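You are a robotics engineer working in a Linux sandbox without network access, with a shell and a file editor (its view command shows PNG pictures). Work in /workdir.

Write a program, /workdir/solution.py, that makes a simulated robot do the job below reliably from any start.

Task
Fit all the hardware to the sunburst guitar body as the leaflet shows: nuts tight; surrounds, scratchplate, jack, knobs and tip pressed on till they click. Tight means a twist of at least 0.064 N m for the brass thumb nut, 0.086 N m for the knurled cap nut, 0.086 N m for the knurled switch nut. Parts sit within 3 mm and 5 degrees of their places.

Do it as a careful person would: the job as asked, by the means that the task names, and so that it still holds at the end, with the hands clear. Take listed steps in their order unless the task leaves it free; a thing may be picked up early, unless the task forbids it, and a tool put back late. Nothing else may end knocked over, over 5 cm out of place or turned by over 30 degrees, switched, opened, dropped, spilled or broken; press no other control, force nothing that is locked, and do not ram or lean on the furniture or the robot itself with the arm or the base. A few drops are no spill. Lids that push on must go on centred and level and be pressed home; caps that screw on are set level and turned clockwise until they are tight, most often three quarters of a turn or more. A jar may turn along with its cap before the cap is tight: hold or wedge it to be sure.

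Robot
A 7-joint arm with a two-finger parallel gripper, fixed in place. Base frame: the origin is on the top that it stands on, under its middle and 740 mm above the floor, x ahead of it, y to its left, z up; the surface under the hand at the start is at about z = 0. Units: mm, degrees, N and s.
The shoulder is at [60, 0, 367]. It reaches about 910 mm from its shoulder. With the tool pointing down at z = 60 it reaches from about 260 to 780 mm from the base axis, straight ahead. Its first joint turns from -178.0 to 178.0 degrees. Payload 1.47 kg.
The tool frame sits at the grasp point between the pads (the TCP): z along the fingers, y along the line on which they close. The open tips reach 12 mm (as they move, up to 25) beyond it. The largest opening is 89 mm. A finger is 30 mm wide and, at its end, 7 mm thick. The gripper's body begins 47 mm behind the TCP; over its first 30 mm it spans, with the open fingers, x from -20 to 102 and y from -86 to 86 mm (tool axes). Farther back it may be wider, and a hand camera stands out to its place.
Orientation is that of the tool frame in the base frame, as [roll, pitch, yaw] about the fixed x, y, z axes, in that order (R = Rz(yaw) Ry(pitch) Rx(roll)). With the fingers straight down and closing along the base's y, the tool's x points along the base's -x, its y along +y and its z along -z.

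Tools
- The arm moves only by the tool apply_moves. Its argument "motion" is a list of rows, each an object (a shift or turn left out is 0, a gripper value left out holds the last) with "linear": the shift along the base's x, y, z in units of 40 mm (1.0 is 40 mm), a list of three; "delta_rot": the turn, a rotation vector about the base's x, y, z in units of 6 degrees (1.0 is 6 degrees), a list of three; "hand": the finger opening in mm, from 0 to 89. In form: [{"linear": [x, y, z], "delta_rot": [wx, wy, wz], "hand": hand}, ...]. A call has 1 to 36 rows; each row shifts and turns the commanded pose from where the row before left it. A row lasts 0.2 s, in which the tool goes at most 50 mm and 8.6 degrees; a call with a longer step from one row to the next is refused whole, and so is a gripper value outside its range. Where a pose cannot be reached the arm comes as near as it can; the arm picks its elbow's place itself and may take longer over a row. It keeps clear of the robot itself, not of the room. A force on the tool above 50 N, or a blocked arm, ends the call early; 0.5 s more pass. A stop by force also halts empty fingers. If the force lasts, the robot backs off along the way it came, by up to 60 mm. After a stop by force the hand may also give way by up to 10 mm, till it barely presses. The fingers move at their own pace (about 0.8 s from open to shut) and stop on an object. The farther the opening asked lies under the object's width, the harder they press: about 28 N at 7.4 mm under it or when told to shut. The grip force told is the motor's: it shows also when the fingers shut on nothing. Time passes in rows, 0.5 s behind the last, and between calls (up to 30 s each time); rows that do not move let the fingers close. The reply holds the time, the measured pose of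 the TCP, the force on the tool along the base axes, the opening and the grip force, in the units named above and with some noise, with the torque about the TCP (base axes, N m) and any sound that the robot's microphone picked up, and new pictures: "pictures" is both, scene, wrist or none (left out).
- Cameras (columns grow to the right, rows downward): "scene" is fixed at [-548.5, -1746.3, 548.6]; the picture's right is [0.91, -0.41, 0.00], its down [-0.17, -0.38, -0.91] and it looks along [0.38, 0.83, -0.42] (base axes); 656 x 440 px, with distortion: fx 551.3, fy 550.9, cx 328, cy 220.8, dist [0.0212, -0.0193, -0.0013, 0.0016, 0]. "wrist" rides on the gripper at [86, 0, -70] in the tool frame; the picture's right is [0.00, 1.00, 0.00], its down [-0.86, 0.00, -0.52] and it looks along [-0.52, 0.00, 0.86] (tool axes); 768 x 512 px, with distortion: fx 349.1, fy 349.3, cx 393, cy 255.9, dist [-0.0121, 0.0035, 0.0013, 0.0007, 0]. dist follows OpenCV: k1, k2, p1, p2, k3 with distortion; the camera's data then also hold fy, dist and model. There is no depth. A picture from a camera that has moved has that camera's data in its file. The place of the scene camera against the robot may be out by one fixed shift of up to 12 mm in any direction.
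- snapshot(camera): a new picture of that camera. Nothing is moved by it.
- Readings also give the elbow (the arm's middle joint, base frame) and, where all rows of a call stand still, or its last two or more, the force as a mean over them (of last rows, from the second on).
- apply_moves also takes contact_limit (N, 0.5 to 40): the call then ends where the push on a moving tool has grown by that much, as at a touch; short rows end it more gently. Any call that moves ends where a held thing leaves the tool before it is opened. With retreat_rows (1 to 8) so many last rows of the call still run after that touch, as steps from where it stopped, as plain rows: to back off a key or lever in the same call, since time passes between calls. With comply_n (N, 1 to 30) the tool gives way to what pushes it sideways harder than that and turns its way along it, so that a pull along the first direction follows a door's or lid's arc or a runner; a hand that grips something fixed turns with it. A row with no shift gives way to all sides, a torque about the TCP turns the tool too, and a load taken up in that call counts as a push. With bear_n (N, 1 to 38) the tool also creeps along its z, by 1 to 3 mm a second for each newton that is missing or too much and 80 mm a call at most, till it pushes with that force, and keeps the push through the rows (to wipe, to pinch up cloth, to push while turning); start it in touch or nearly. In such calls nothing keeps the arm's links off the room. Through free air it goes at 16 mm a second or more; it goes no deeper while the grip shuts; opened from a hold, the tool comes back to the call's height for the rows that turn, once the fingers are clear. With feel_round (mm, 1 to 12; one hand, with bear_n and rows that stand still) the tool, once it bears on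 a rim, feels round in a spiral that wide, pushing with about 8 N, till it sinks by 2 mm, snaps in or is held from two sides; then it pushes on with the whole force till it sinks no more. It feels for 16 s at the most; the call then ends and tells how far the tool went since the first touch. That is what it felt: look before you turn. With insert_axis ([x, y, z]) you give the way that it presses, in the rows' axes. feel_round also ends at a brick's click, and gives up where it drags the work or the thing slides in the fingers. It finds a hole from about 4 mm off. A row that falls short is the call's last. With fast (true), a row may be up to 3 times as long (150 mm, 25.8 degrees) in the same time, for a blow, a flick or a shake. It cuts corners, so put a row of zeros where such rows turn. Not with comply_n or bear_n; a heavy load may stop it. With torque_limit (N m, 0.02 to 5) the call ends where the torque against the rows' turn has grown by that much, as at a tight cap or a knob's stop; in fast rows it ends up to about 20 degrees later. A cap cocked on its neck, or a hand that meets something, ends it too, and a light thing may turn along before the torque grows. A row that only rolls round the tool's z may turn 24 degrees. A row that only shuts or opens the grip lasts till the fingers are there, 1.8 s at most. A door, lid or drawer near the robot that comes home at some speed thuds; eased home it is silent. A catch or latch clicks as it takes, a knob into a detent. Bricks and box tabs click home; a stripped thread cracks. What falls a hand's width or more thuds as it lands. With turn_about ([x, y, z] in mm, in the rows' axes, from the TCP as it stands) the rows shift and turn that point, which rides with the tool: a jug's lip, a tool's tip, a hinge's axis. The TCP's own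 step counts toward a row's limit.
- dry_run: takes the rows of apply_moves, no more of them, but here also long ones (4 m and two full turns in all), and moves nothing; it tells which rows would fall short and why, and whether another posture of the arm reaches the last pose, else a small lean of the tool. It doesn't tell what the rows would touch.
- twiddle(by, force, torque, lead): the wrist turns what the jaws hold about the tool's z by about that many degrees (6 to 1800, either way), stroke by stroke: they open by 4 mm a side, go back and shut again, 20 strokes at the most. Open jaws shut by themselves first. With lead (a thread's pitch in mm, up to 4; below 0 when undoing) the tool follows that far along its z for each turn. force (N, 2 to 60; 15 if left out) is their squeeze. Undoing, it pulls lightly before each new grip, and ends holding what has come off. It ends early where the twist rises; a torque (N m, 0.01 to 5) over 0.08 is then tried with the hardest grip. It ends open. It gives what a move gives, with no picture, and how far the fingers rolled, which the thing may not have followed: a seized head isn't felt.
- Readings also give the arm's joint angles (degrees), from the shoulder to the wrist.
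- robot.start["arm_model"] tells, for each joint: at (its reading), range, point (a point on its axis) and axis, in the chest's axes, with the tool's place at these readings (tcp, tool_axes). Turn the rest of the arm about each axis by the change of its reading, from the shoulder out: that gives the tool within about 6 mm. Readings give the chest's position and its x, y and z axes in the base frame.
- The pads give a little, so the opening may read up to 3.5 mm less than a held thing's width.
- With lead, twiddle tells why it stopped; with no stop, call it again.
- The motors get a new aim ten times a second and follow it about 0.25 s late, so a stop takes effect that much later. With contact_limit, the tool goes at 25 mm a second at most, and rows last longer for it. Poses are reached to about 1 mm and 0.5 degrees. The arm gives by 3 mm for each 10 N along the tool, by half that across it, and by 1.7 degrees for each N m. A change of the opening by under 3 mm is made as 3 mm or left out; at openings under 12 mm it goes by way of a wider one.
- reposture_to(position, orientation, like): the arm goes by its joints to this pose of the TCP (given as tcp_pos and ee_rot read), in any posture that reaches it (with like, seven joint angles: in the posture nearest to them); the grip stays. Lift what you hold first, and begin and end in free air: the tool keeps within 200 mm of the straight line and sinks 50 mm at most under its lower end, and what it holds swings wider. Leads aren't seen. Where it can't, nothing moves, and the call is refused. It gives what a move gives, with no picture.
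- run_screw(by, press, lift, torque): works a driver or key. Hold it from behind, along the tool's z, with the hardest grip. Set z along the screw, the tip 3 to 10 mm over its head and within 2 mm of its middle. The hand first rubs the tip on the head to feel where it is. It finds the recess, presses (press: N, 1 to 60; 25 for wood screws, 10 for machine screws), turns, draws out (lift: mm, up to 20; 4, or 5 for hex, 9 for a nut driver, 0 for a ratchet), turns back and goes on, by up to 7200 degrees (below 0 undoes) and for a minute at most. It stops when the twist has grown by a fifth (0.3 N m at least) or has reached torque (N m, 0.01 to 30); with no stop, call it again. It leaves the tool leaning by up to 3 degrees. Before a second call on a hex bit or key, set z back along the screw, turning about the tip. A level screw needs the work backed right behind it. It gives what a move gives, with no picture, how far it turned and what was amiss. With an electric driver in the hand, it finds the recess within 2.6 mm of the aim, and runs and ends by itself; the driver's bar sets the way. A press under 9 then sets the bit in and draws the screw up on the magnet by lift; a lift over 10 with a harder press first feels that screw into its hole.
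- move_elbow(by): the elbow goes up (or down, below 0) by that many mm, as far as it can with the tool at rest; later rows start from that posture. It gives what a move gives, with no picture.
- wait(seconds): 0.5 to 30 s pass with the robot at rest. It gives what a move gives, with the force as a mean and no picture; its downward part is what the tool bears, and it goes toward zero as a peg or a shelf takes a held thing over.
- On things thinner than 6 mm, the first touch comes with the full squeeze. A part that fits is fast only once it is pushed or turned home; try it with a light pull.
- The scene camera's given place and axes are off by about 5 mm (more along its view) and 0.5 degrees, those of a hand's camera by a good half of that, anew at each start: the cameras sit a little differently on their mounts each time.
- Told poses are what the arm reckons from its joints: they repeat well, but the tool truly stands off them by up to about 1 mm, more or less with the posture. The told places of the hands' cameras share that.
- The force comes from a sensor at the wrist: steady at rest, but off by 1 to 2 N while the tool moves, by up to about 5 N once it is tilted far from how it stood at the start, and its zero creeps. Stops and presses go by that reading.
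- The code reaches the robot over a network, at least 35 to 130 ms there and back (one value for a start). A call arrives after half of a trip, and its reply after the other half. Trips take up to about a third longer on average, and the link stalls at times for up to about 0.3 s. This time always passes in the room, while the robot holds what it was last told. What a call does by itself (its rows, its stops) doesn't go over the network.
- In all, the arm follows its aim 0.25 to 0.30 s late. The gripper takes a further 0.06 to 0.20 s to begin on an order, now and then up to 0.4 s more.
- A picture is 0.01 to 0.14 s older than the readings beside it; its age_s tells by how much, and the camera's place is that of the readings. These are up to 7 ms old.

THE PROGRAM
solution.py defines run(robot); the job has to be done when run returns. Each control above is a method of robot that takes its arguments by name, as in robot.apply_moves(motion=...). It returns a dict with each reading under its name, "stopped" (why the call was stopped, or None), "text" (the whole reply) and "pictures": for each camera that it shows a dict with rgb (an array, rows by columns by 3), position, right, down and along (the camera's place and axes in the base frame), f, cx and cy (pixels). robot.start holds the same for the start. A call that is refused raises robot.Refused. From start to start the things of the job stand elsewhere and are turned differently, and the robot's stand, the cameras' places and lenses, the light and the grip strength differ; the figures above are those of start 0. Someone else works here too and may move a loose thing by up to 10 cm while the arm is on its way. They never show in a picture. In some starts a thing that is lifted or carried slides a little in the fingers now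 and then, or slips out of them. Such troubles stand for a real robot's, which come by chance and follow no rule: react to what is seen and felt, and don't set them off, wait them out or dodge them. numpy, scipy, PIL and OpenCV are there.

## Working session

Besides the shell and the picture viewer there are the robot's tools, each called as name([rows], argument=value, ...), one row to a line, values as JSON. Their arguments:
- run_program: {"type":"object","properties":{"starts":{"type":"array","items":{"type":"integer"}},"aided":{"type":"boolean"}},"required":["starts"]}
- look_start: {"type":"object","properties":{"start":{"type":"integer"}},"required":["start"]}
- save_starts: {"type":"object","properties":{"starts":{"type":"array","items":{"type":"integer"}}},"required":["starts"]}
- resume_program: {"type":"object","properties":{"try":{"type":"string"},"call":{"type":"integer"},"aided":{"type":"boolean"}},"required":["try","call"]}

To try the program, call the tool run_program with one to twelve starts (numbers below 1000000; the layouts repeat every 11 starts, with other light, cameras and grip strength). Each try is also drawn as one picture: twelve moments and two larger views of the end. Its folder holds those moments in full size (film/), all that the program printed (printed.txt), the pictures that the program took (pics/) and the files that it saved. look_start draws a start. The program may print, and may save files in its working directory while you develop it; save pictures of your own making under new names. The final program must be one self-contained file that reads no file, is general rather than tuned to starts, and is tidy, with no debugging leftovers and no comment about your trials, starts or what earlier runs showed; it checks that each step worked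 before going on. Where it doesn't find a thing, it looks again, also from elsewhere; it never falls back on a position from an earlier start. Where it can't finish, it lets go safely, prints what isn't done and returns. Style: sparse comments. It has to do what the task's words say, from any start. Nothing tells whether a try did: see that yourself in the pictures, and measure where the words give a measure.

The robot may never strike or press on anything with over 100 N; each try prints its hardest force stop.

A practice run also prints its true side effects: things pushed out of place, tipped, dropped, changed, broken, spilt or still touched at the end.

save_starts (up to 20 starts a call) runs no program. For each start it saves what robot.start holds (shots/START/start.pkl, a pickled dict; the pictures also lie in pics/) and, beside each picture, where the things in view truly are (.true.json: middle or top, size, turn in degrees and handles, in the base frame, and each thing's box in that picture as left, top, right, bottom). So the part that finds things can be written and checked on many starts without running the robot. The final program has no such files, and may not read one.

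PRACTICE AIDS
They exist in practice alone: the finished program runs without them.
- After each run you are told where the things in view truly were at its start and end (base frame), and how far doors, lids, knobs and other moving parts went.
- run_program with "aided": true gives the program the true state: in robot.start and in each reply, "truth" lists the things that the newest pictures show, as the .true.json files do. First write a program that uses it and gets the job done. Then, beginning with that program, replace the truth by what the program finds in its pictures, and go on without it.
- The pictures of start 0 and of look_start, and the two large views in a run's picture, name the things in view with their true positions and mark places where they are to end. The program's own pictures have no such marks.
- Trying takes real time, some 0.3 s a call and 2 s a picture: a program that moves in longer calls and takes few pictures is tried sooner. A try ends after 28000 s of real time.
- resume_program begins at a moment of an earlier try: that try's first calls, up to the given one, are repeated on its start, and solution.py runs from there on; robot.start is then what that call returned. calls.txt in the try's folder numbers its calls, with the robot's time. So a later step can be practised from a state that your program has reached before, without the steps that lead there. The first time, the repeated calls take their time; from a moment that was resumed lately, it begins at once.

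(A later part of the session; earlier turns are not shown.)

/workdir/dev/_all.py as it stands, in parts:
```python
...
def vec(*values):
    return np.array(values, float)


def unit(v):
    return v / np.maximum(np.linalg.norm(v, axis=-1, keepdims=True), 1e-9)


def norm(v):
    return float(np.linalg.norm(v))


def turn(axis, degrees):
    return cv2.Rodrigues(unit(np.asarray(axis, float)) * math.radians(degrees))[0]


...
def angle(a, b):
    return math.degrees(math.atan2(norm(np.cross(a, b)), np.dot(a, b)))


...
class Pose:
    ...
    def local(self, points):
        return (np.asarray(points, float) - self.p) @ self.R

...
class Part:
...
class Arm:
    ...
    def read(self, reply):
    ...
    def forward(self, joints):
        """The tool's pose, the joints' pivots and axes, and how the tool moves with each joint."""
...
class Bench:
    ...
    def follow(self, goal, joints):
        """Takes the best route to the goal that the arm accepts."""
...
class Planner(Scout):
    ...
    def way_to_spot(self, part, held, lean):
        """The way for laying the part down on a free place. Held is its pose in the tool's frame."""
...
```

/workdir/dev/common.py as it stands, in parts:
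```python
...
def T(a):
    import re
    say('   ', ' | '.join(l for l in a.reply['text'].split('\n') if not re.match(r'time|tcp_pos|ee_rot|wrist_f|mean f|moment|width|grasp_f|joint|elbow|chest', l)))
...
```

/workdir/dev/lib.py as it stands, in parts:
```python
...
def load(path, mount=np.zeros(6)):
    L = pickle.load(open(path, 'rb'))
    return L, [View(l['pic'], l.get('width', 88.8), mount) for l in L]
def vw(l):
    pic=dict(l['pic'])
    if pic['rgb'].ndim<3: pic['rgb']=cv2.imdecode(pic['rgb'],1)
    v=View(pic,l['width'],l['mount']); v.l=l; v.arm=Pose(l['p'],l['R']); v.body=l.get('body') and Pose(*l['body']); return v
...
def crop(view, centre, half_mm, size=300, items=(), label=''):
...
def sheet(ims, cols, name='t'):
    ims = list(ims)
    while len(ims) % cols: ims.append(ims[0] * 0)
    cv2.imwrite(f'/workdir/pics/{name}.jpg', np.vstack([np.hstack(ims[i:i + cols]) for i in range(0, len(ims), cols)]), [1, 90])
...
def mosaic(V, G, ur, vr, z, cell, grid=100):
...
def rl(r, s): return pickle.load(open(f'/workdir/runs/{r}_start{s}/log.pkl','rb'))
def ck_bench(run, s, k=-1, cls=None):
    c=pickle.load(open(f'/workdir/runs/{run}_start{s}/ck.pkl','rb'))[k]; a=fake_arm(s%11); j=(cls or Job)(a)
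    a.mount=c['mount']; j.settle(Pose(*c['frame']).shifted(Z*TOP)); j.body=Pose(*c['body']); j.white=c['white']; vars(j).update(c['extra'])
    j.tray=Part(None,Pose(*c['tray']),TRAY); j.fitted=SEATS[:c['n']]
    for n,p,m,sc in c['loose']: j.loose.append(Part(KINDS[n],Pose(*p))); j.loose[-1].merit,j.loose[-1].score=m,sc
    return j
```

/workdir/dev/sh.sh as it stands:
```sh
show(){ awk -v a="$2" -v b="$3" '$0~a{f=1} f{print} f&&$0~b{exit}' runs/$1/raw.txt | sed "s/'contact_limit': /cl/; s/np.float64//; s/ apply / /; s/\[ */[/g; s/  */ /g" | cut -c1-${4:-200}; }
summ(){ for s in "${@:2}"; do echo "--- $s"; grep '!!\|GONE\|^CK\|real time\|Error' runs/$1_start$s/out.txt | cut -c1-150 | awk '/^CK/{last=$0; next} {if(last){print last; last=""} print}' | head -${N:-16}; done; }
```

```bash
cd /workdir; . dev/sh.sh; grep -n 'barred' runs/034_start3[789]/raw.txt | head -5 | cut -c1-120; show 034_start39 '^## == cap nut' 'barred' 190 | tail -42; echo; show 034_start38 '^## == cap nut' 'barred' 190 | tail -24 | head -30
```

```text
runs/034_start37/raw.txt:764:##   !! lay t1808 v137: the way is barred
runs/034_start37/raw.txt:771:##   !! lay t1808 v137: the way is barred
runs/034_start37/raw.txt:778:##   !! lay t1808 v137: the way is barred
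runs/034_start37/raw.txt:921:##   !! lay t2028 v162: the way is barred
runs/034_start38/raw.txt:376:##   !! lay t1052 v72: the way is barred
381 t1200 repos 0 -> [362.8 -89.3 44.8] [179.9 -1.1 60.7] F [-0.2 0.5 -0.2] Mz 0.0 w 88.7 [-15 3 14 166 1 10 -62]
382 t1200 1 {'pictures': 'wrist'} -> [363.1 -89.2 45.2] [179.8 -1.1 60.6] F [-0.1 0.5 -0.3] Mz 0.0 w 88.7 [-15 3 14 166 1 10 -62]
## inspect v92 cap nut [363.4 -86.6 19. ] t24 s0.53 [true-est [1. 0. 0.] t26]
383 t1205 1 26.8 -> [363. -89.3 45.1] [179.8 -1.1 60.5] F [-0.1 0.5 -0.4] Mz 0.0 w 26.8 [-15 3 14 166 1 10 -62]
384 t1208 repos 0 -> [361.2 -92.6 50.1] [179.9 -13.8 26. ] F [0.2 0. 0.1] Mz -0.01 w 26.8 [6 9 -30 164 -83 -15 34]
385 t1209 1 {'pictures': 'wrist'} -> [361.4 -92.4 50. ] [179.9 -13.8 26. ] F [0. 0.2 0.1] Mz 0.01 w 26.8 [6 10 -30 164 -83 -15 34]
386 t1211 10 [-0.2 -0.1 -45.8] {cl6.0} -> [361.2 -92.9 4.2] [-180. -13.7 26.1] F [0.1 0.7 0.1] Mz -0.02 w 26.8 [18 27 -35 166 -52 -31 11]
387 t1213 5 [0.2 0.1 -9. ] {cl4.0} -> [361.2 -92.9 -4.4] [-180. -13.7 26.1] F [0. 0.4 0. ] Mz -0.01 w 26.8 [18 30 -35 166 -50 -33 10]
388 t1214 1 9.8 -> [361. -92.9 -4.4] [-179.9 -13.7 26.4] F [-0.1 0.4 -0.1] Mz 0.0 w 18.1 [18 30 -35 166 -50 -33 10]
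389 t1217 11 [0. 0. 54.6] {cl8} -> [361.5 -92.9 50.8] [180. -13.6 26.3] F [0.5 0.5 0.3] Mz -0.01 w 18.1 [3 10 -28 163 -88 -15 39]
## take cap nut lean 14>-10 roll 26 bite 6.7 w18.1 miss [0.2 0. 0.4]
390 reposture_to REFUSED it found no way there; nothing moved
391 reposture_to REFUSED it found no way there; nothing moved
392 reposture_to REFUSED it found no way there; nothing moved
393 reposture_to REFUSED it found no way there; nothing moved
394 reposture_to REFUSED it found no way there; nothing moved
395 reposture_to REFUSED it found no way there; nothing moved
396 reposture_to REFUSED it found no way there; nothing moved
397 reposture_to REFUSED it found no way there; nothing moved
398 reposture_to REFUSED it found no way there; nothing moved
399 reposture_to REFUSED it found no way there; nothing moved
400 reposture_to REFUSED it found no way there; nothing moved
401 reposture_to REFUSED it found no way there; nothing moved
402 reposture_to REFUSED it found no way there; nothing moved
403 reposture_to REFUSED it found no way there; nothing moved
404 reposture_to REFUSED it found no way there; nothing moved
405 reposture_to REFUSED it found no way there; nothing moved
406 reposture_to REFUSED it found no way there; nothing moved
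407 t1228 36 [0. 0. 179.4] {cl15} -> [361.4 -93. 230. ] [180. -13.5 26.3] F [-0.2 0.5 -0.1] Mz -0.01 w 18.1 [6 -14 -13 139 -174 -44 143]
408 t1236 36 [132.2 -0.4 44.8] {cl15} -> [455.1 -0. 275.3] [-179.9 -13.5 26.3] F [0.1 0.3 -0.1] Mz 0.0 w 18.1 [-1 9 -4 106 -170 -54 143]
409 t1238 5 [4.9 -0. 0. ] {cl15} -> [458.2 3.5 275.4] [179.9 0.1 0. ] F [0.1 0.6 0. ] Mz 0.01 w 18.1 [18 21 -24 92 -171 -68 172]
## untwist [17.5 21.3 -23.6 92.3 -171.1 -68.4 172. ]
410 reposture_to REFUSED it found no way there; nothing moved
411 t1239 repos 0 -> [518. -27.3 315.8] [179.9 0. -0.1] F [0.2 0.4 -0.3] Mz 0.0 w 18.1 [9 26 -26 79 -169 -77 163]
412 reposture_to REFUSED it found no way there; nothing moved
413 t1241 repos 0 -> [578.2 -58.1 355.8] [179.8 0.1 0.1] F [0.4 0.5 -0.3] Mz 0.01 w 18.1 [-3 37 -28 56 -164 -90 155]
414 reposture_to REFUSED it found no way there; nothing moved
415 reposture_to REFUSED it found no way there; nothing moved
416 reposture_to REFUSED it found no way there; nothing moved
417 t1243 repos 0 -> [502.5 -100.2 258.2] [179.9 0. 0.1] F [0.1 0.5 -0.4] Mz 0.01 w 18.1 [9 17 -30 102 -171 -64 155]
418 reposture_to REFUSED it found no way there; nothing moved
## !! lay t1243 v93: the way is barred

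306 t1025 1 89.0 -> [-89.9 41.7 103.2] [-180. 0. 137.7] F [-0.2 0.4 0.2] Mz 0.0 w 88.8 [30 14 50 140 -20 33 -41]
307 t1028 repos 0 -> [416.8 -120.6 86.5] [-180. -1.2 -59.8] F [-0.1 0.3 0.2] Mz 0.0 w 88.8 [-10 -4 -1 162 -3 22 51]
308 t1029 repos 0 -> [356.6 -88.9 46.3] [179.8 -1.4 -59.5] F [0.1 0.3 0.4] Mz 0.0 w 88.8 [-4 2 4 166 -8 11 67]
309 t1030 1 {'pictures': 'wrist'} -> [356.7 -89.3 46.4] [179.9 -1.3 -59.5] F [-0.3 0.1 0.2] Mz 0.0 w 88.8 [-4 2 5 166 -7 11 67]
310 t1032 repos 0 -> [357.6 -91.4 46.4] [-179.8 -1.1 0.5] F [-0.2 0.4 0.2] Mz -0.01 w 88.8 [-9 2 9 167 0 10 0]
311 t1033 1 {'pictures': 'wrist'} -> [357.3 -91.6 46.3] [-179.8 -1.1 0.4] F [-0.2 0.5 0.1] Mz -0.01 w 88.8 [-9 2 9 167 0 10 0]
312 t1035 repos 0 -> [360. -91.9 46.2] [-179.9 -1.2 60.4] F [-0.3 0.5 0.2] Mz -0.01 w 88.8 [-13 2 13 166 3 11 -64]
313 t1036 1 {'pictures': 'wrist'} -> [360. -91.9 46.2] [-180. -1.2 60.5] F [-0.3 0.4 0.2] Mz -0.01 w 88.8 [-13 2 13 166 3 11 -64]
## inspect v71 cap nut [359.2 -89.1 19.3] t28 s0.48 [true-est [2.3 1. -0.3] t27]
314 t1041 1 26.8 -> [360. -91.9 46.1] [-180. -1.2 60.5] F [-0.3 0.4 0.2] Mz -0.01 w 27.2 [-13 2 13 166 3 11 -64]
315 t1043 repos 0 -> [356.4 -95.5 50.2] [180. -17.6 26.7] F [-0.1 0.2 -0.5] Mz -0.01 w 27.2 [10 10 -35 171 -61 -22 11]
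316 t1044 1 {'pictures': 'wrist'} -> [355.9 -96.1 50.5] [180. -17.6 26.7] F [-0.2 0.1 -0.2] Mz -0.01 w 27.2 [10 10 -35 171 -61 -22 11]
317 t1046 10 [-0.9 -0.5 -46.3] {cl6.0} -> [356.3 -97.4 4.7] [179.9 -17.5 26.8] F [-0.2 0.3 -0.3] Mz -0.01 w 27.2 [14 29 -32 169 -45 -38 2]
318 t1048 5 [-0.3 0.7 -9.5] {cl4.0} -> [355.9 -97.5 -5.7] [179.9 -17.6 26.3] F [-0.4 0.4 -0.1] Mz -0.03 w 27.2 [14 33 -31 168 -43 -41 2]
319 t1050 1 9.8 -> [355.1 -97.7 -5.5] [179.9 -17.5 26.3] F [-0.2 0.4 0. ] Mz -0.02 w 18.3 [14 33 -31 168 -43 -41 2]
320 t1052 12 [0. 0. 55.7] {cl8} -> [355.7 -97.8 49.7] [180. -17.6 26.2] F [-0.3 0.2 -0.5] Mz -0.02 w 18.3 [9 10 -34 172 -60 -22 9]
## take cap nut lean 18>-10 roll 27 bite 6.7 w18.3 miss [0.6 0. -0.8]
321 reposture_to REFUSED it found no way there; nothing moved
322 reposture_to REFUSED it found no way there; nothing moved
323 reposture_to REFUSED it found no way there; nothing moved
324 reposture_to REFUSED it found no way there; nothing moved
325 reposture_to REFUSED it found no way there; nothing moved
326 reposture_to REFUSED it found no way there; nothing moved
## !! lay t1052 v72: the way is barred
```

```bash
cd /workdir; cat > /tmp/r2.py <<'E'
exec(open('/workdir/dev/lib.py').read())
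for s,q in ((39,vec(3,10,-28,163,-88,-15,39)),(38,vec(9,10,-34,172,-60,-22,9))):
    C=pickle.load(open(f'/workdir/runs/034_start{s}/ck.pkl','rb')); k=max(i for i,c in enumerate(C) if c['time']<(1200 if s==39 else 1040))
    j=ck_bench('034',s,k); a=j.arm; a.joints=q; a.pose=a.forward(q)[0]; a.width=18
    nut=min([p for p in j.loose if p.kind.name=='cap nut'],key=lambda p:norm(j.frame.local(p.centre)-(360,-88,19))); j.loose.remove(nut)
    held=Pose((0,0,16),turn(X,180)); j.held=Part(nut.kind,held)
    def metrics(q,q2):
        P=[a.forward(q+(q2-q)*t)[0] for t in np.linspace(0,1,17)]
        up=P[0].R.T@Z; t1=[angle(p.R@up,Z) for p in P]; tl=[angle(p.axis,-Z) for p in P]
        d=[norm(np.cross(p.p-P[0].p,unit(P[-1].p-P[0].p+1e-3))) for p in P]
        return max(tl)-max(tl[0],tl[-1]), max(t1)-t1[-1], max(t1), max(d), min(p.p[2] for p in P)-min(P[0].p[2],P[-1].p[2])
    def jump(jj,p): print('  ',jj.round(),p.p.round(),np.round(metrics(a.joints,jj))); return False
    a.jump=jump
    w=j.way_to_spot(Part(nut.kind,a.pose@held),held,-10)
    print(s,a.pose.p, w.joints.round(), w.top.p.round()); j.follow(w.top,w.joints)
E
python3 /tmp/r2.py
```

```text
39 [342.61  -2.64  94.41] [-19.   7. -17. 162. -35.  14. -55.] [ 294. -174.   82.]
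   [-19.   7. -17. 162. -35.  14. -55.] [ 294. -174.   82.] [ 0.  0. 23. 35.  0.]
   [-22. -12. -11. 163. -24.  31. -65.] [ 294. -174.  152.] [ 1.  1. 25. 53.  0.]
   [-26.   4. -14. 154. -23.  23. -72.] [ 315. -237.  122.] [ 1.  1. 25. 48.  0.]
   [-25. -11.  -7. 152. -17.  41. -72.] [ 337. -206.  201.] [ 5.  4. 27. 61.  0.]
   [ -0.  -6.  -0. 143.  -0.  43.  -0.] [450.  -4. 220.] [ 5.  2. 16. 89.  0.]
   [-19.  -6.  -0. 143.  -0.  43.  -0.] [ 430. -124.  220.] [ 5.  2. 16. 62.  0.]
38 [335.48   0.57  93.2 ] [-27.  11.  -9. 154. -30.  17. -60.] [ 327. -202.   82.]
   [-30.  -4.  -3. 155. -20.  31. -69.] [ 327. -202.  152.] [ 0.  0. 27. 36. -1.]
   [-34.  10.  -6. 145. -21.  26. -74.] [ 349. -266.  122.] [ 0.  0. 28. 33. -5.]
   [-35.  -8.   2. 147. -14.  42. -74.] [ 353. -221.  208.] [ 0.  1. 28. 52.  0.]
   [-31. -18.  -1. 151. -13.  49. -75.] [ 327. -202.  242.] [ 0.  1. 28. 64.  0.]
   [-41.  -5. -13. 157. -24.  27. -85.] [ 251. -281.  152.] [ 0.  0. 27. 52. -0.]
   [  0.  10.   0. 129.  -0.  41.  -0.] [520.   1. 190.] [ 0.  0. 17. 87. -1.]
```

```bash
cd /workdir; python3 /tmp/r1.py 2>&1 | head -42 | cut -c1-170; . dev/sh.sh; show 034_start38 '^326 ' 'lay .' 170 | head -20
```

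```text
held False 3593 tilt excess [ 0.    0.11 11.93 48.81] dev [ 0.8   4.95 22.07 50.84] cross 88
    49 51 032_start23 15 [ 22. -50.  -1. 170.   0.  47.   0.] [ 109.  -45.  -72.  156.  124.  -45. -170.] 0
    49 51 033_start1/ 14 [ 21. -48.   0. 169.   0.  46.   0.] [ 109.  -45.  -74.  155.  123.  -46. -170.] 0
    48 49 033_start1/ 16 [ 109.  -45.  -73.  155.  123.  -46. -169.] [ 36. -18.   0. 143.   0.  55. -86.] 0
    47 48 032_start23 17 [ 109.  -45.  -72.  156.  124.  -45. -170.] [ 37. -19.   0. 144.   0.  55. -85.] 0
    0 43 033_start11 96 [-93.  51.   0.  96.   0. 107. -90.] [ 28. -22.  -1. 163. -16.  31.  59.] 0
    0 37 033_start8/ 121 [-44.  40.   0. 109.   0.  94. -90.] [ 75. -14.   2. 157. -15.  30.  58.] 0
held True 695 tilt excess [ 0.    0.52  6.22 15.42] dev [ 0.23  2.23 15.89 28.38] cross 9
    0 28 034_start36 495 [ 28. -17.   0. 125.   0.  72.   0.] [ -71.   50.    0.  105.   23.   93. -170.] 0
    0 27 034_start37 794 [ 31.  40.  10. 138.  72. -59.  -5.] [ -2. -17.  -1. 125.   0.  72.   0.] 4
    0 26 034_start43 968 [ -14.   54.   -2.   96.   60.   83. -153.] [ 20.  13.  -1. 116. -24.  57. -67.] 0
    0 25 032_start23 1129 [-17.  -7.  -1. 146. -11.  39. -99.] [ -60.   58.   -6.   90.   62.   89. -154.] 0
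    9 21 034_start43 424 [ 76.  46.  62. 107. -56.  76. -20.] [ 32. -17.   0. 126.   0.  71.   0.] 0
    0 21 032_start29 833 [ -1.  40.  35. 148. 107. -68.  11.] [ 42. -18.  -1. 166. -24.  13.  37.] 0
held crossing
    0 21 032_start29 833 [ -1.  40.  35. 148. 107. -68.  11.] [ 42. -18.  -1. 166. -24.  13.  37.] 0
    0 5 033_start0/ 151 [ 83.  19.   3. 138.  -3.  23. -88.] [ 89.   0.  -2. 172.   0. -54. -90.] 0
    0 1 034_start35 811 [-43.   3.  15. 171.  12.  -6. -10.] [ 12.   1.   6. 157.  -4.  10.   7.] 0
    0 27 034_start37 794 [ 31.  40.  10. 138.  72. -59.  -5.] [ -2. -17.  -1. 125.   0.  72.   0.] 4
    0 6 034_start37 874 [-44.   8.   5. 172.  12. -11.  -5.] [ 46.   0.  30. 158.   0.  10.   0.] 0
    0 14 034_start38 345 [  9.  10. -34. 172. -60. -22.   9.] [-83.  14.  35. 143.   4.  28.  75.] 24
    0 5 034_start41 722 [-31.  66.  53. 128. -22. -26. -51.] [-70.  21.  63. 128. -27.  45.  20.] 0
    0 10 034_start43 163 [ 55.  20.  -5. 154. 116. -24. -15.] [-47.   6.  -4. 152.   1.  23. -94.] 1
    0 3 034_start43 745 [  7.   4.  -1. 169.  14.  -5.  -8.] [ 69.  -2.   6. 160.  -1.   9.   2.] 0
160 112
('034_start35', '663', False, array([ 31.,  -6.,   3., 142.,   0.,  43.,   0.]))
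('034_start35', '665', False, array([  1., -22.,   5., 167., -16.,  31.,  82.]))
('034_start35', '667', False, array([ -3., -38.,  -4., 170., -17.,  43.,  68.]))
('034_start35', '669', False, array([ -1., -46.,  -4., 162., -14.,  59.,  65.]))
('034_start35', '671', False, array([ -1., -49.,  -2., 152., -12.,  71.,  62.]))
('034_start35', '673', False, array([ -1., -48.,  -2., 140., -10.,  82.,  61.]))
('034_start36', '282', False, array([-30.,   0.,  26., 167.,  -1.,  21.,   1.]))
('034_start36', '284', False, array([-34.,  -6.,  20., 161.,   0.,  32., -12.]))
('034_start36', '286', False, array([-45., -29.,  10., 166.,   0.,  50., -34.]))
('034_start36', '288', False, array([-49., -21.,   6., 152.,  -4.,  55., -38.]))
('034_start36', '290', False, array([ -5., -20.,  -7., 164.,  15.,  33., -80.]))
('034_start36', '292', False, array([-10., -19., -13., 154.,  10.,  42., -86.]))
('034_start36', '532', True, array([-61.,  16.,  -1., 142.,  21.,  50.,  15.]))
('034_start37', '641', True, array([ 25.,  25., -16., 146., -58., -39.,  18.]))
('034_start37', '761', True, array([ 37.,  50.,  14., 128.,  79., -63.,  -6.]))
('034_start37', '763', True, array([ 31.,  40.,  10., 138.,  72., -59.,  -5.]))
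('034_start37', '765', True, array([ 32.,  13.,  15., 147.,  92., -55., -26.]))
326 reposture_to REFUSED it found no way there; nothing moved
## !! lay t1052 v72: the way is barred
```

```bash
cd /workdir; . dev/sh.sh; awk '/^32[6-9] |^33[0-9] |^34[0-8] /' runs/034_start38/raw.txt | cut -c1-170 | head -30; python3 /tmp/r1.py 2>&1 | sed -n '42,90p' | cut -c1-130
```

```text
326 reposture_to REFUSED it found no way there; nothing moved
327 reposture_to REFUSED it found no way there; nothing moved
328 reposture_to REFUSED it found no way there; nothing moved
329 reposture_to REFUSED it found no way there; nothing moved
330 reposture_to REFUSED it found no way there; nothing moved
331 reposture_to REFUSED it found no way there; nothing moved
332 reposture_to REFUSED it found no way there; nothing moved
333 reposture_to REFUSED it found no way there; nothing moved
334 reposture_to REFUSED it found no way there; nothing moved
335 reposture_to REFUSED it found no way there; nothing moved
336 reposture_to REFUSED it found no way there; nothing moved
337 reposture_to REFUSED it found no way there; nothing moved
338 reposture_to REFUSED it found no way there; nothing moved
339 reposture_to REFUSED it found no way there; nothing moved
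340 reposture_to REFUSED it found no way there; nothing moved
341 reposture_to REFUSED it found no way there; nothing moved
342 reposture_to REFUSED it found no way there; nothing moved
343 reposture_to REFUSED it found no way there; nothing moved
344 reposture_to REFUSED it found no way there; nothing moved
345 t1062 repos 0    -> [ 549.5 -284.6   77.3] [ 179.8   10.1 -127.4] F [-0.2  0.4 -0.4] Mz -0.02 w 18.3  [-83  14  35 143   4  28  75]
346 t1063 repos 0    -> [ 488.7 -255.1   37.6] [-179.8    9.9 -127.2] F [-0.2  0.3 -0.2] Mz -0.01 w 18.3  [-80  14  36 156   7  14  76]
347 t1065 apply 10 [  0.2   0.3 -46.4]  {'contact_limit': 5} -> [ 489.2 -254.8   -8.7] [-180.     9.9 -127.3] F [ 0.1  0.2 -0.1] Mz -0.01 w 18.3  [-70  25  24 153   0   6
348 t1067 apply 7 [ -0.3   0.5 -12.1]  {'contact_limit': 3} -> [ 488.3 -254.1  -16.7] [-180.    10.  -127.3] F [-0.1  0.2  0. ] Mz -0.01 w 18.3 stopped in row 7: CONTACT 
('034_start37', '765', True, array([ 32.,  13.,  15., 147.,  92., -55., -26.]))
('034_start37', '767', True, array([ 25.,   2.,  10., 149.,  89., -47., -37.]))
('034_start37', '773', True, array([ 32.,  13.,  15., 147.,  92., -54., -26.]))
('034_start37', '775', True, array([ 26.,   2.,  10., 149.,  90., -47., -37.]))
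('034_start37', '780', True, array([ 19.,  -6.,   4., 146.,  90., -39., -52.]))
('034_start37', '790', True, array([ 31.,  40.,  10., 138.,  72., -59.,  -5.]))
('034_start38', '321', True, array([  9.,  10., -34., 172., -60., -22.,   9.]))
('034_start38', '1014', True, array([ 20.,  23.,   1., 116., -10.,  64., -17.]))
('034_start41', '361', True, array([ 19.,   8., -27., 157., -88.,   6., 121.]))
('034_start42', '571', True, array([-56.,  -6.,  -1., 142.,   0.,  43.,   0.]))
('034_start42', '1061', False, array([ 94.,  40.,  16.,  93., -15.,  49.,  69.]))
('034_start42', '1063', False, array([ 93.,  34.,  18.,  90., -13.,  57.,  68.]))
('034_start43', '162', True, array([ 55.,  20.,  -5., 154., 116., -24., -15.]))
('034_start43', '341', False, array([ -8.,   0.,  18., 168.,   0.,  21.,   0.]))
('034_start43', '343', False, array([-14.,  -8.,  10., 165.,  -1.,  32., -13.]))
('034_start43', '345', False, array([-20., -11.,   4., 158.,  -4.,  41., -22.]))
('034_start43', '347', False, array([-23.,  -9.,  -1., 148.,  -7.,  49., -29.]))
('034_start43', '349', False, array([-31., -22., -10., 146., -12.,  62., -43.]))
('034_start43', '351', False, array([  6., -21.,  -5., 164.,  16.,  33., -81.]))
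('034_start43', '865', False, array([ 58.,  21., -63., 128.,  28.,  45., -20.]))
('034_start43', '867', False, array([ 47.,  21., -62., 120.,  24.,  52., -25.]))
('034_start43', '869', False, array([ 37.,  26., -62., 108.,  26.,  62., -32.]))
('034_start43', '871', False, array([ 40.,  21., -67., 102.,  21.,  71., -29.]))
('034_start43', '873', False, array([ 45.,  22., -64., 128.,  28.,  45., -21.]))
('034_start43', '875', False, array([ 35.,  26., -64., 117.,  30.,  55., -27.]))
('034_start43', '883', False, array([ 58.,  22., -62., 128.,  28.,  45., -20.]))
('034_start43', '885', False, array([ 47.,  21., -62., 120.,  24.,  52., -24.]))
('034_start43', '887', False, array([ 37.,  26., -61., 108.,  26.,  62., -32.]))
('034_start43', '889', False, array([ 40.,  22., -67., 101.,  21.,  71., -29.]))
('034_start43', '891', False, array([ 45.,  22., -64., 128.,  29.,  45., -21.]))
('034_start43', '893', False, array([ 35.,  26., -64., 117.,  29.,  55., -27.]))
('034_start43', '896', False, array([ 42., -20., -12., 164.,  12.,  35., -94.]))
('034_start43', '898', False, array([ 39., -31., -10., 158.,   8.,  51., -89.]))
('034_start43', '900', False, array([ 33., -37., -16., 154.,   2.,  62., -96.]))
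('034_start43', '902', False, array([  29.,  -38.,  -23.,  146.,   -3.,   72., -103.]))
('034_start43', '904', False, array([  26.,  -35.,  -29.,  136.,   -6.,   80., -111.]))
('034_start43', '908', False, array([ -3.,  10.,  -1., 129.,   0.,  41.,   0.]))
('034_start43', '910', False, array([ -7.,  10.,  -4., 121.,   1.,  49.,  -8.]))
('034_start43', '912', False, array([-12.,  14.,  -6., 110.,   2.,  57., -15.]))
('034_start43', '914', False, array([-11., -12.,  -6., 134.,  -2.,  57., -13.]))
('034_start43', '916', False, array([-17., -24., -14., 132.,  -6.,  70., -24.]))
('034_start43', '918', False, array([-16.,  -5., -17., 136.,  -2.,  49., -29.]))
('034_start43', '921', False, array([-22., -14., -25., 131.,  -6.,  61., -40.]))
('034_start43', '923', False, array([ 42., -19., -13., 163.,  13.,  35., -95.]))
-----
0 [15, 12, 12, 11, 9, 9, 6, 6, 6, 5, 4, 4]
1 [15, 12, 12, 12, 12, 10, 8, 7, 6, 6, 5, 5]
2 [89, 88, 77, 76, 75, 75, 75, 74, 74, 70, 70, 67]
3 [171, 166, 164, 159, 154, 153, 153, 152, 152, 152, 151, 151]
```

```bash
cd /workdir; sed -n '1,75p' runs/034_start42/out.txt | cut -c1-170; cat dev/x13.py
```

```text
  take_stock 20 missing []
CK n=0 t=130.3 call=75 real=249 cpu=43
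== thumb nut
  inspect v34 thumb nut  [391.3 -87.7  12.9] t0 s0.70 [true-est [ 0.3 -0.8  0.1] t0]
  take thumb nut lean 0>0 roll -49 bite 4.8 w19.6 miss [ 0.   0.  -0.2]
  aim v36 held [ 0.3  0.1 25.4] t0.2 s0.81 [true-est [-0.   0.6 -0.5] t0] body [0.1 0.1] -0.02 s0.64
  aim v37 held [ 0.2 -0.1 25.3] t0.3 s0.81 [true-est [0.4 0.7 0.3] t0] body [-0.  -0.1] 0.01 s0.63
  insert off [-0.1  0.5  4.7] F[-0.3 -0.4 -0.1] clicks 0
  screw True off [ 0.2  0.4 -0.5]
  gap v38 -0.0 [true-est [-0.2  0.2  0.1] t0]
CK n=1 t=407.8 call=130 real=589 cpu=46
== thumb nut
  inspect v41 thumb nut  [ 383.3 -130.3   16.5] t23 s0.69 [true-est [ 0.4 -1.3 -0.5] t22]
  take thumb nut lean -23>0 roll -47 bite 4.9 w20.0 miss [0.4 0.  0.6]
  lay [ 449.5 -229.7    3.2] t0
  inspect v45 thumb nut  [ 449.4 -229.3    2.9] t0 s0.62 [true-est [-0.1 -0.8  0.1] t0]
  take thumb nut lean 0>0 roll -3 bite 4.8 w19.3 miss [0.1 0.  0.3]
  !! insert t476 v46: the part has left the fingers
  spot_guitar [ 0.2 -0.1 45. ] 0.0
  look_about v52 [425.9  -0.2   0. ] missing []
== thumb nut
  inspect v55 thumb nut  [537.2 -43.1   2.9] t0 s0.63 [true-est [ 0.3 -0.5  0.1] t0]
  take thumb nut lean 0>0 roll 32 bite 4.8 w20.0 miss [-0.9  0.   1.6]
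  aim v57 held [-0.6 -0.3 27.2] t0.1 s0.75 [true-est [0.6 0.6 0.4] t0] body [-0.2  0.2] 0.00 s0.62
  aim v58 held [-0.7 -0.3 27. ] t0.1 s0.77 [true-est [ 0.1  0.2 -0.5] t0] body [-0.1  0.2] -0.01 s0.58
  insert off [ 0.4 -0.4  4.7] F[-0.2 -0.2 -0.9] clicks 0
  screw True off [ 0.4 -0.8 -2.2]
  gap v59 0.1 [true-est [-0.1  0.5  0.1] t0]
CK n=2 t=750.5 call=234 real=1235 cpu=56
== tailpiece
  inspect v62 tailpiece  [244.9  -2.2   6.5] t0 s0.68 [true-est [ 0.6 -0.3  0.5] t0]
  take tailpiece lean 0>0 roll 19 bite 10.0 w18.0 miss [0.5 0.  0.5]
  aim v64 held [ 0.  -0.4 27.2] t0.4 s0.68 [true-est [-0.2  0.  -0.3] t0] body [0.2 0.2] 0.09 s0.64
  aim v65 held [ 0.1 -0.2 27.1] t0.3 s0.70 [true-est [-0.1 -0.1 -0.7] t0] body [0.4 0.4] 0.13 s0.63
  insert off [-0.6  0.1  0.6] F[ 0.1 -1.1  1.3] clicks 0
  gap v66 0.5 [true-est [-0.6  0.4  0.5] t0]
CK n=3 t=797.4 call=262 real=1271 cpu=58
== bridge
  inspect v69 bridge  [315.1 286.1   5.2] t0 s0.56 [true-est [ 0.5 -0.4  1.8] t0]
  take bridge lean 0>0 roll -147 bite 8.5 w12.8 miss [-0.2  0.   0.6]
  !! insert t832 v70: the part has left the fingers
  spot_guitar [ 0.2 -0.1 45. ] 0.0
  look_about v76 [315.1 211.7   0. ] missing []
== bridge
  inspect v79 bridge ROLL0 [325.3 281.9   6.3] t0 s0.56 [true-est [-0.5  1.7  0.7] t90]
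  take bridge lean 0>0 roll -78 bite 6.0 w13.1 miss [-0.5  0.  -0.2]
  lay [ 470.6 -269.9   12. ] t53
  inspect v83 bridge ROLL0 [ 467.6 -266.9    6.3] t0 s0.49 [true-est [-0.9  0.7  0.7] t90]
  !! leave t948 v84: the part has left the fingers
  spot_guitar [ 0.1 -0.2 45. ] 0.0
  look_about v90 [ 467.9 -266.8    0. ] missing []
== bridge
  inspect v93 bridge ROLL0 [ 468.9 -268.     7.3] t8 s0.52 [true-est [-1.4  1.1 -0.3] t90]
  take bridge lean 0>0 roll 45 bite 6.0 w13.7 miss [-0.4  0.  -0.7]
  lay [ 470.8 -269.5   12. ] t53
  inspect v97 bridge ROLL0 [ 463.  -268.2    6.3] t0 s0.51 [true-est [ 2.4 -0.8  0.7] t90]
  !! leave t1051 v98: the part has left the fingers
  spot_guitar [ 0.1 -0.2 45. ] 0.0
  look_about v104 [ 462. -267.    0.] missing []
== bridge
  inspect v107 bridge ROLL0 [ 409.6 -260.4    6.3] t0 s0.45 [true-est [2.  0.  0.7] t90]
  take bridge lean 0>0 roll -87 bite 6.0 w12.8 miss [-0.2  0.   0.2]
  lay [ 450.7 -290.3   11.5] t53
  inspect v111 bridge ROLL0 [ 447.1 -290.2    6.3] t0 s0.43 [true-est [-0.9 -0.7  0.7] t90]
  take bridge lean 0>0 roll -90 bite 6.0 w12.8 miss [0.7 0.  0.4]
  lay [ 450.4 -290.2   11.4] t53
  inspect v115 bridge ROLL0 [ 436.8 -288.2    5.1] t21 s0.52 [true-est [ 4.5 -0.6  1.9] t90]
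  !! mount t1194 v115: the fingers have no room at the bridge
  spot_guitar [ 0.1 -0.1 45. ] 0.0
== bridge
  inspect v120 bridge ROLL0 [ 435.9 -292.2    2.8] t15 s0.52 [true-est [5.4 3.5 4.2] t90]
  take bridge lean 2>0 roll 87 bite 3.5 w13.7 miss [-0.1  0.   0.5]
  lay [ 450.4 -289.8   10.2] t53
  inspect v124 bridge ROLL0 [ 446.  -295.8    7.8] t15 s0.59 [true-est [ 0.2  0.7 -0.8] t90]
  take bridge lean -1>0 roll -90 bite 6.0 w11.2 miss [ 0.3  0.  -0.1]
MAXT[0] = 1300
def expA(j):
    a, K = j.arm, KINDS['washer']; j.find_guitar(); j.take_stock(); j.shift(j.locate(K)); part = None
    for lean, pre, shut in [(0, 0, 29), (0, 10, 29), (12, 0, 29), (22, 0, 29), (0, 0, 25), (12, 8, 29)] * 3:
        part = part or j.locate(K)
        yaw = azimuth(part.centre); R = pointing(yaw, lean); tip = reach(31.6)
        low = part.centre * [1, 1, 0] + turn(Z, yaw) @ X * (-2.5 if lean else 0)
        tool = Pose(low - R @ ((-15 if lean else 0), 0, tip), R)
        if lean and tool([15, 0, tip])[2] < 0: tool = Pose(part.centre * [1, 1, 0] + turn(Z, yaw) @ X * (-2.5) - R @ (15, 0, tip), R)
        top = tool.shifted(Z * 55); way = Way([top, tool], j.stance(top, tool), 40); a.hand(40); j.go(way)
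        pose, score = fit(part.shape, part.pose, [a.look()], (7, 5, 3, 2), PLANAR, (), (1.,) * 6)
        goal = tool.shifted(pose.p - part.pose.p); part.pose = pose
        h = j.descend(way, goal, beyond=4)
        if pre: a.touch(a.pose.shifted(-Z * 6), pre, 0.8)
        z0, st = a.pose.p[2], a.stalls; a.hand(shut); w1, z1 = a.width, a.pose.p[2]
        a.move(top, stride=5, contact_limit=8); w2, st = a.width, a.stalls - st
        far = ring(yaw + 30, 400, 200); j.travel(far); j.go(way); w3 = a.width
        v = a.look(); held = Part(K, a.pose @ goal.inv() @ part.pose); s = fit(K.shape, held.pose, [v], (4, 3, 2))
        say('WASHER', (lean, pre, shut), f'h{h:.1f} dz{z1 - z0:.1f} w {w1} {w2} {w3} stalls {st} held s{s[1]:.2f} t{s[0].tilt:.0f} z{s[0].p[2]:.0f}', tr(j, K, held.centre))
        j.descend(way, goal, 3); a.hand(44); a.move(top, stride=10)
        if s[1] < 0.35: part = None
def expB(j):
    a = j.arm; j.find_guitar(); j.take_stock(); a.hand(24)
    q = vec(-23, -19, 60, 151, 152, -66, -45); goal = Pose((101.1, -280.8, 85.3), pointing(5, -28))
    for k in range(2):
        j.travel(ring(0, 420, 320)); tool = Pose((235.9, -43.7, 87.1), pointing(-84.8, 48.2)); q0 = a.solve(tool, vec(11.7, 51.7, 35., 156.3, 104.1, -65.4, 36.3))
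        say('in', j.travel(tool, q0), a.joints); a.move(tool.shifted(-Z * 20), tool)
        if k: j.trail = []
        say('out', j.travel(goal), a.joints)
def expD(j):
    a = j.arm; _fetch = j.fetch; dropped = []
    def fetch(seat):
        way = _fetch(seat)
        if seat not in dropped:
            dropped.append(seat); held = j.held; w = j.way_to_spot(Part(held.kind, a.pose @ held.pose), held.pose, 0); j.go(w)
            side = facing(a.pose.R)[0]; R = turn(turn(Z, side) @ X, (62, 75)[START % 2] * np.sign(wrap(azimuth(a.pose.p) - side) + 1e-3) * -1) @ a.pose.R
            for R in (R, turn(turn(Z, side) @ X, 62) @ a.pose.R, turn(turn(Z, side) @ X, -62) @ a.pose.R, pointing(side, 60)):
                if j.travel(Pose(a.pose.p * [1, 1, 0] + Z * 125, R)): break
            a.hand(a.width + 25); j.lose(); a.hand(89); raise Setback('INJECTED drop')
        return way
    j.fetch = fetch; _work(j)
if START in (2, 13): Job.work = expA
elif START == 7: Job.work = expB
elif START == 1: SEATS[:] = [SEATS[1]]
else:
    Job.work = expD; SEATS[3].place.p[2] = 3; SEATS[3].entry = 21
    SEATS[:] = [SEATS[i] for i in {0: (6, 7, 2), 11: (3, 2, 8), 5: (7, 6, 3), 8: (2, 8, 6)}[START]]
run = guarded(run)
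```

```bash
cd /workdir; cat > /tmp/v1.py <<'E'
exec(open('/workdir/dev/lib.py').read())
L=rl('034',42); ims=[]
for i in (67,68,69,77,78,79,81,82,83):
    v=vw(L[i]); t=[t for t in L[i]['truth'] if t['name']=='guitar bridge'][0]
    print(i,{k:t[k] for k in t if k not in('box','name')})
    ims.append(crop(v,vec(*t['centre']),52,400,label=str(i)))
sheet(ims,3)
E
python3 /tmp/v1.py; grep -h -A1 'bridge ROLL0\|tailpiece ROLL0' runs/033_*/out.txt | cut -c1-130 | head -30
```

```text
67 {'centre': [543.0, 265.0, 7.0], 'size': [13.0, 90.0, 13.0], 'yaw': 151.0, 'tilt': 0, 'foot_top_z': [0.0, 13.0]}
68 {'centre': [543.0, 265.0, 7.0], 'size': [13.0, 90.0, 13.0], 'yaw': 151.0, 'tilt': 0, 'foot_top_z': [0.0, 13.0]}
69 {'centre': [543.0, 265.0, 7.0], 'size': [13.0, 90.0, 13.0], 'yaw': 151.0, 'tilt': 0, 'foot_top_z': [0.0, 13.0]}
77 {'centre': [548.0, 257.0, 7.0], 'size': [13.0, 90.0, 13.0], 'yaw': 39.0, 'tilt': 90, 'foot_top_z': [0.0, 13.0]}
78 {'centre': [548.0, 257.0, 7.0], 'size': [13.0, 90.0, 13.0], 'yaw': 39.0, 'tilt': 90, 'foot_top_z': [0.0, 13.0]}
79 {'centre': [548.0, 257.0, 7.0], 'size': [13.0, 90.0, 13.0], 'yaw': 39.0, 'tilt': 90, 'foot_top_z': [0.0, 13.0]}
81 {'centre': [261.0, -233.0, 7.0], 'size': [13.0, 90.0, 13.0], 'yaw': 87.0, 'tilt': 90, 'foot_top_z': [0.0, 13.0]}
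82 {'centre': [261.0, -233.0, 7.0], 'size': [13.0, 90.0, 13.0], 'yaw': 87.0, 'tilt': 90, 'foot_top_z': [0.0, 13.0]}
83 {'centre': [261.0, -233.0, 7.0], 'size': [13.0, 90.0, 13.0], 'yaw': 87.0, 'tilt': 90, 'foot_top_z': [0.0, 13.0]}
  inspect v47 bridge ROLL0 [ 431.6 -289.4    6.3] t0 s0.41 [true-est [-2.4  0.1  0.7] t90]
  tip_over bridge [ 5.2 44.8 12.6]
  inspect v50 bridge ROLL0 [ 427.1 -288.1    6.3] t0 s0.42 [true-est [-2.  -0.2  0.7] t90]
  tip_over bridge [ 5.2 44.8 12.6]
  inspect v53 bridge ROLL0 [ 421.  -287.4    6.3] t0 s0.47 [true-est [-1.9  0.1  0.7] t90]
  tip_over bridge [ 5.2 44.8 12.6]
  inspect v56 bridge ROLL0 [ 427.  -288.5    6.3] t0 s0.45 [true-est [-2.8 -0.8  0.7] t90]
  tip_over bridge [ 5.2 44.8 12.6]
  inspect v59 bridge ROLL0 [ 421.7 -287.6    6.3] t0 s0.49 [true-est [-2.5  0.2  0.7] t90]
  tip_over bridge [ 5.2 44.8 12.6]
--
  inspect v67 bridge ROLL0 [ 428.9 -289.6    7.3] t9 s0.48 [true-est [-1.7  1.3 -0.3] t90]
  !! take t404 v68: the fingers missed the bridge
--
  inspect v73 bridge ROLL0 [ 430.7 -288.4    6.3] t0 s0.52 [true-est [-2.5 -0.9  0.7] t90]
  tip_over bridge [ 5.2 44.8 12.6]
  inspect v76 bridge ROLL0 [ 439.1 -290.     6.3] t0 s0.46 [true-est [-2.9 -0.2  0.7] t90]
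  tip_over bridge [ 5.2 44.8 12.6]
  inspect v79 bridge ROLL0 [ 435.8 -289.9    6.3] t0 s0.49 [true-est [-2.6  0.6  0.7] t90]
  tip_over bridge [ 5.2 44.8 12.6]
  inspect v82 bridge ROLL0 [ 442.7 -291.5    6.3] t0 s0.44 [true-est [-2.6  0.3  0.7] t90]
  tip_over bridge [ 5.2 44.8 12.6]
  inspect v85 bridge ROLL0 [ 435.3 -289.6    6.3] t0 s0.49 [true-est [-2.2  0.3  0.7] t90]
  tip_over bridge [ 5.2 44.8 12.6]
  inspect v88 bridge ROLL0 [ 443.6 -291.4    6.3] t0 s0.44 [true-est [-2.4 -0.8  0.7] t90]
  tip_over bridge [ 5.2 44.8 12.6]
  inspect v91 bridge ROLL0 [ 438.7 -290.5    6.3] t0 s0.52 [true-est [-2.5  0.2  0.7] t90]
  tip_over bridge [ 5.2 44.8 12.6]
--
  inspect v96 bridge ROLL0 [ 447.8 -292.6    6.3] t0 s0.53 [true-est [-2.6  0.4  0.7] t90]
```

View /workdir/pics/t.jpg

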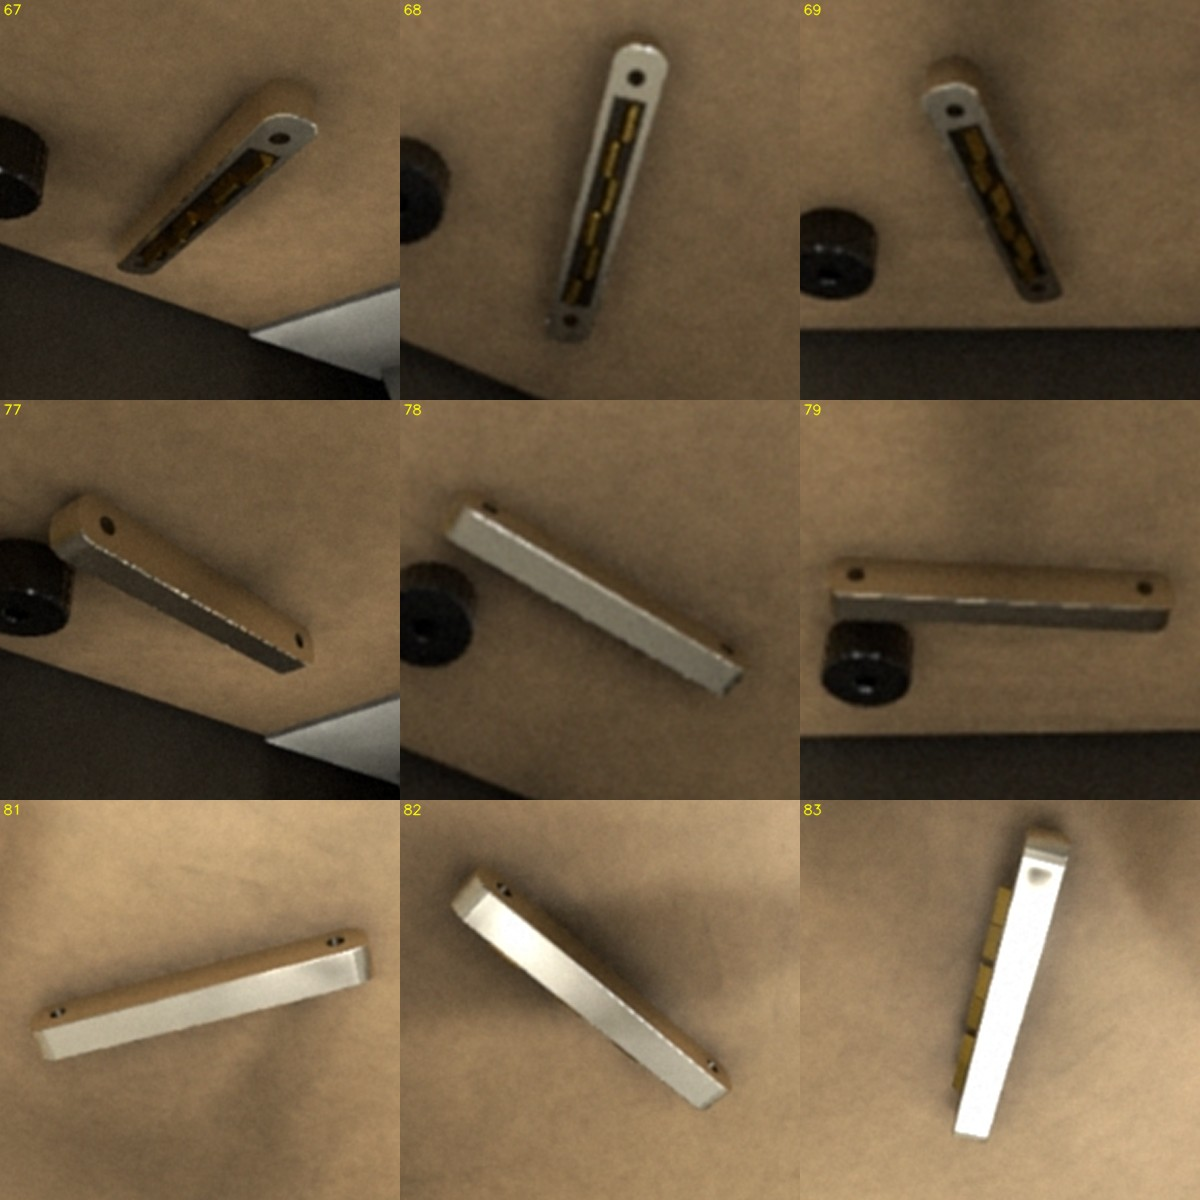

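```bash
cd /workdir; cat > /tmp/v1.py <<'E'
exec(open('/workdir/dev/lib.py').read())
L=rl('034',42); ims=[]
for i in (53,54,55):
    v=vw(L[i]); t=[t for t in L[i]['truth'] if t['name']=='brass thumb nut']; t=min(t,key=lambda t:norm(v.body.local(t['centre'])-(537,-43,-42)))
    ims.append(crop(v,vec(*t['centre']),70,400,label=str(i)))
V=[vw(l) for l in L[8:33]]; G=V[-1].body
m=mosaic(V,G,(400,760),(-240,60),0,0.3*1.0)
m=cv2.resize(m,(600,500)); 
L=rl('034',35); V=[vw(l) for l in L[8:33]]; m2=cv2.resize(mosaic(V,V[-1].body,(400,760),(-240,60),0,0.3),(600,500))
cv2.imwrite('/workdir/pics/t.jpg',np.vstack([np.hstack(ims),np.hstack([m,m2])]))
E
python3 /tmp/v1.py
```

```text
(no output)
```

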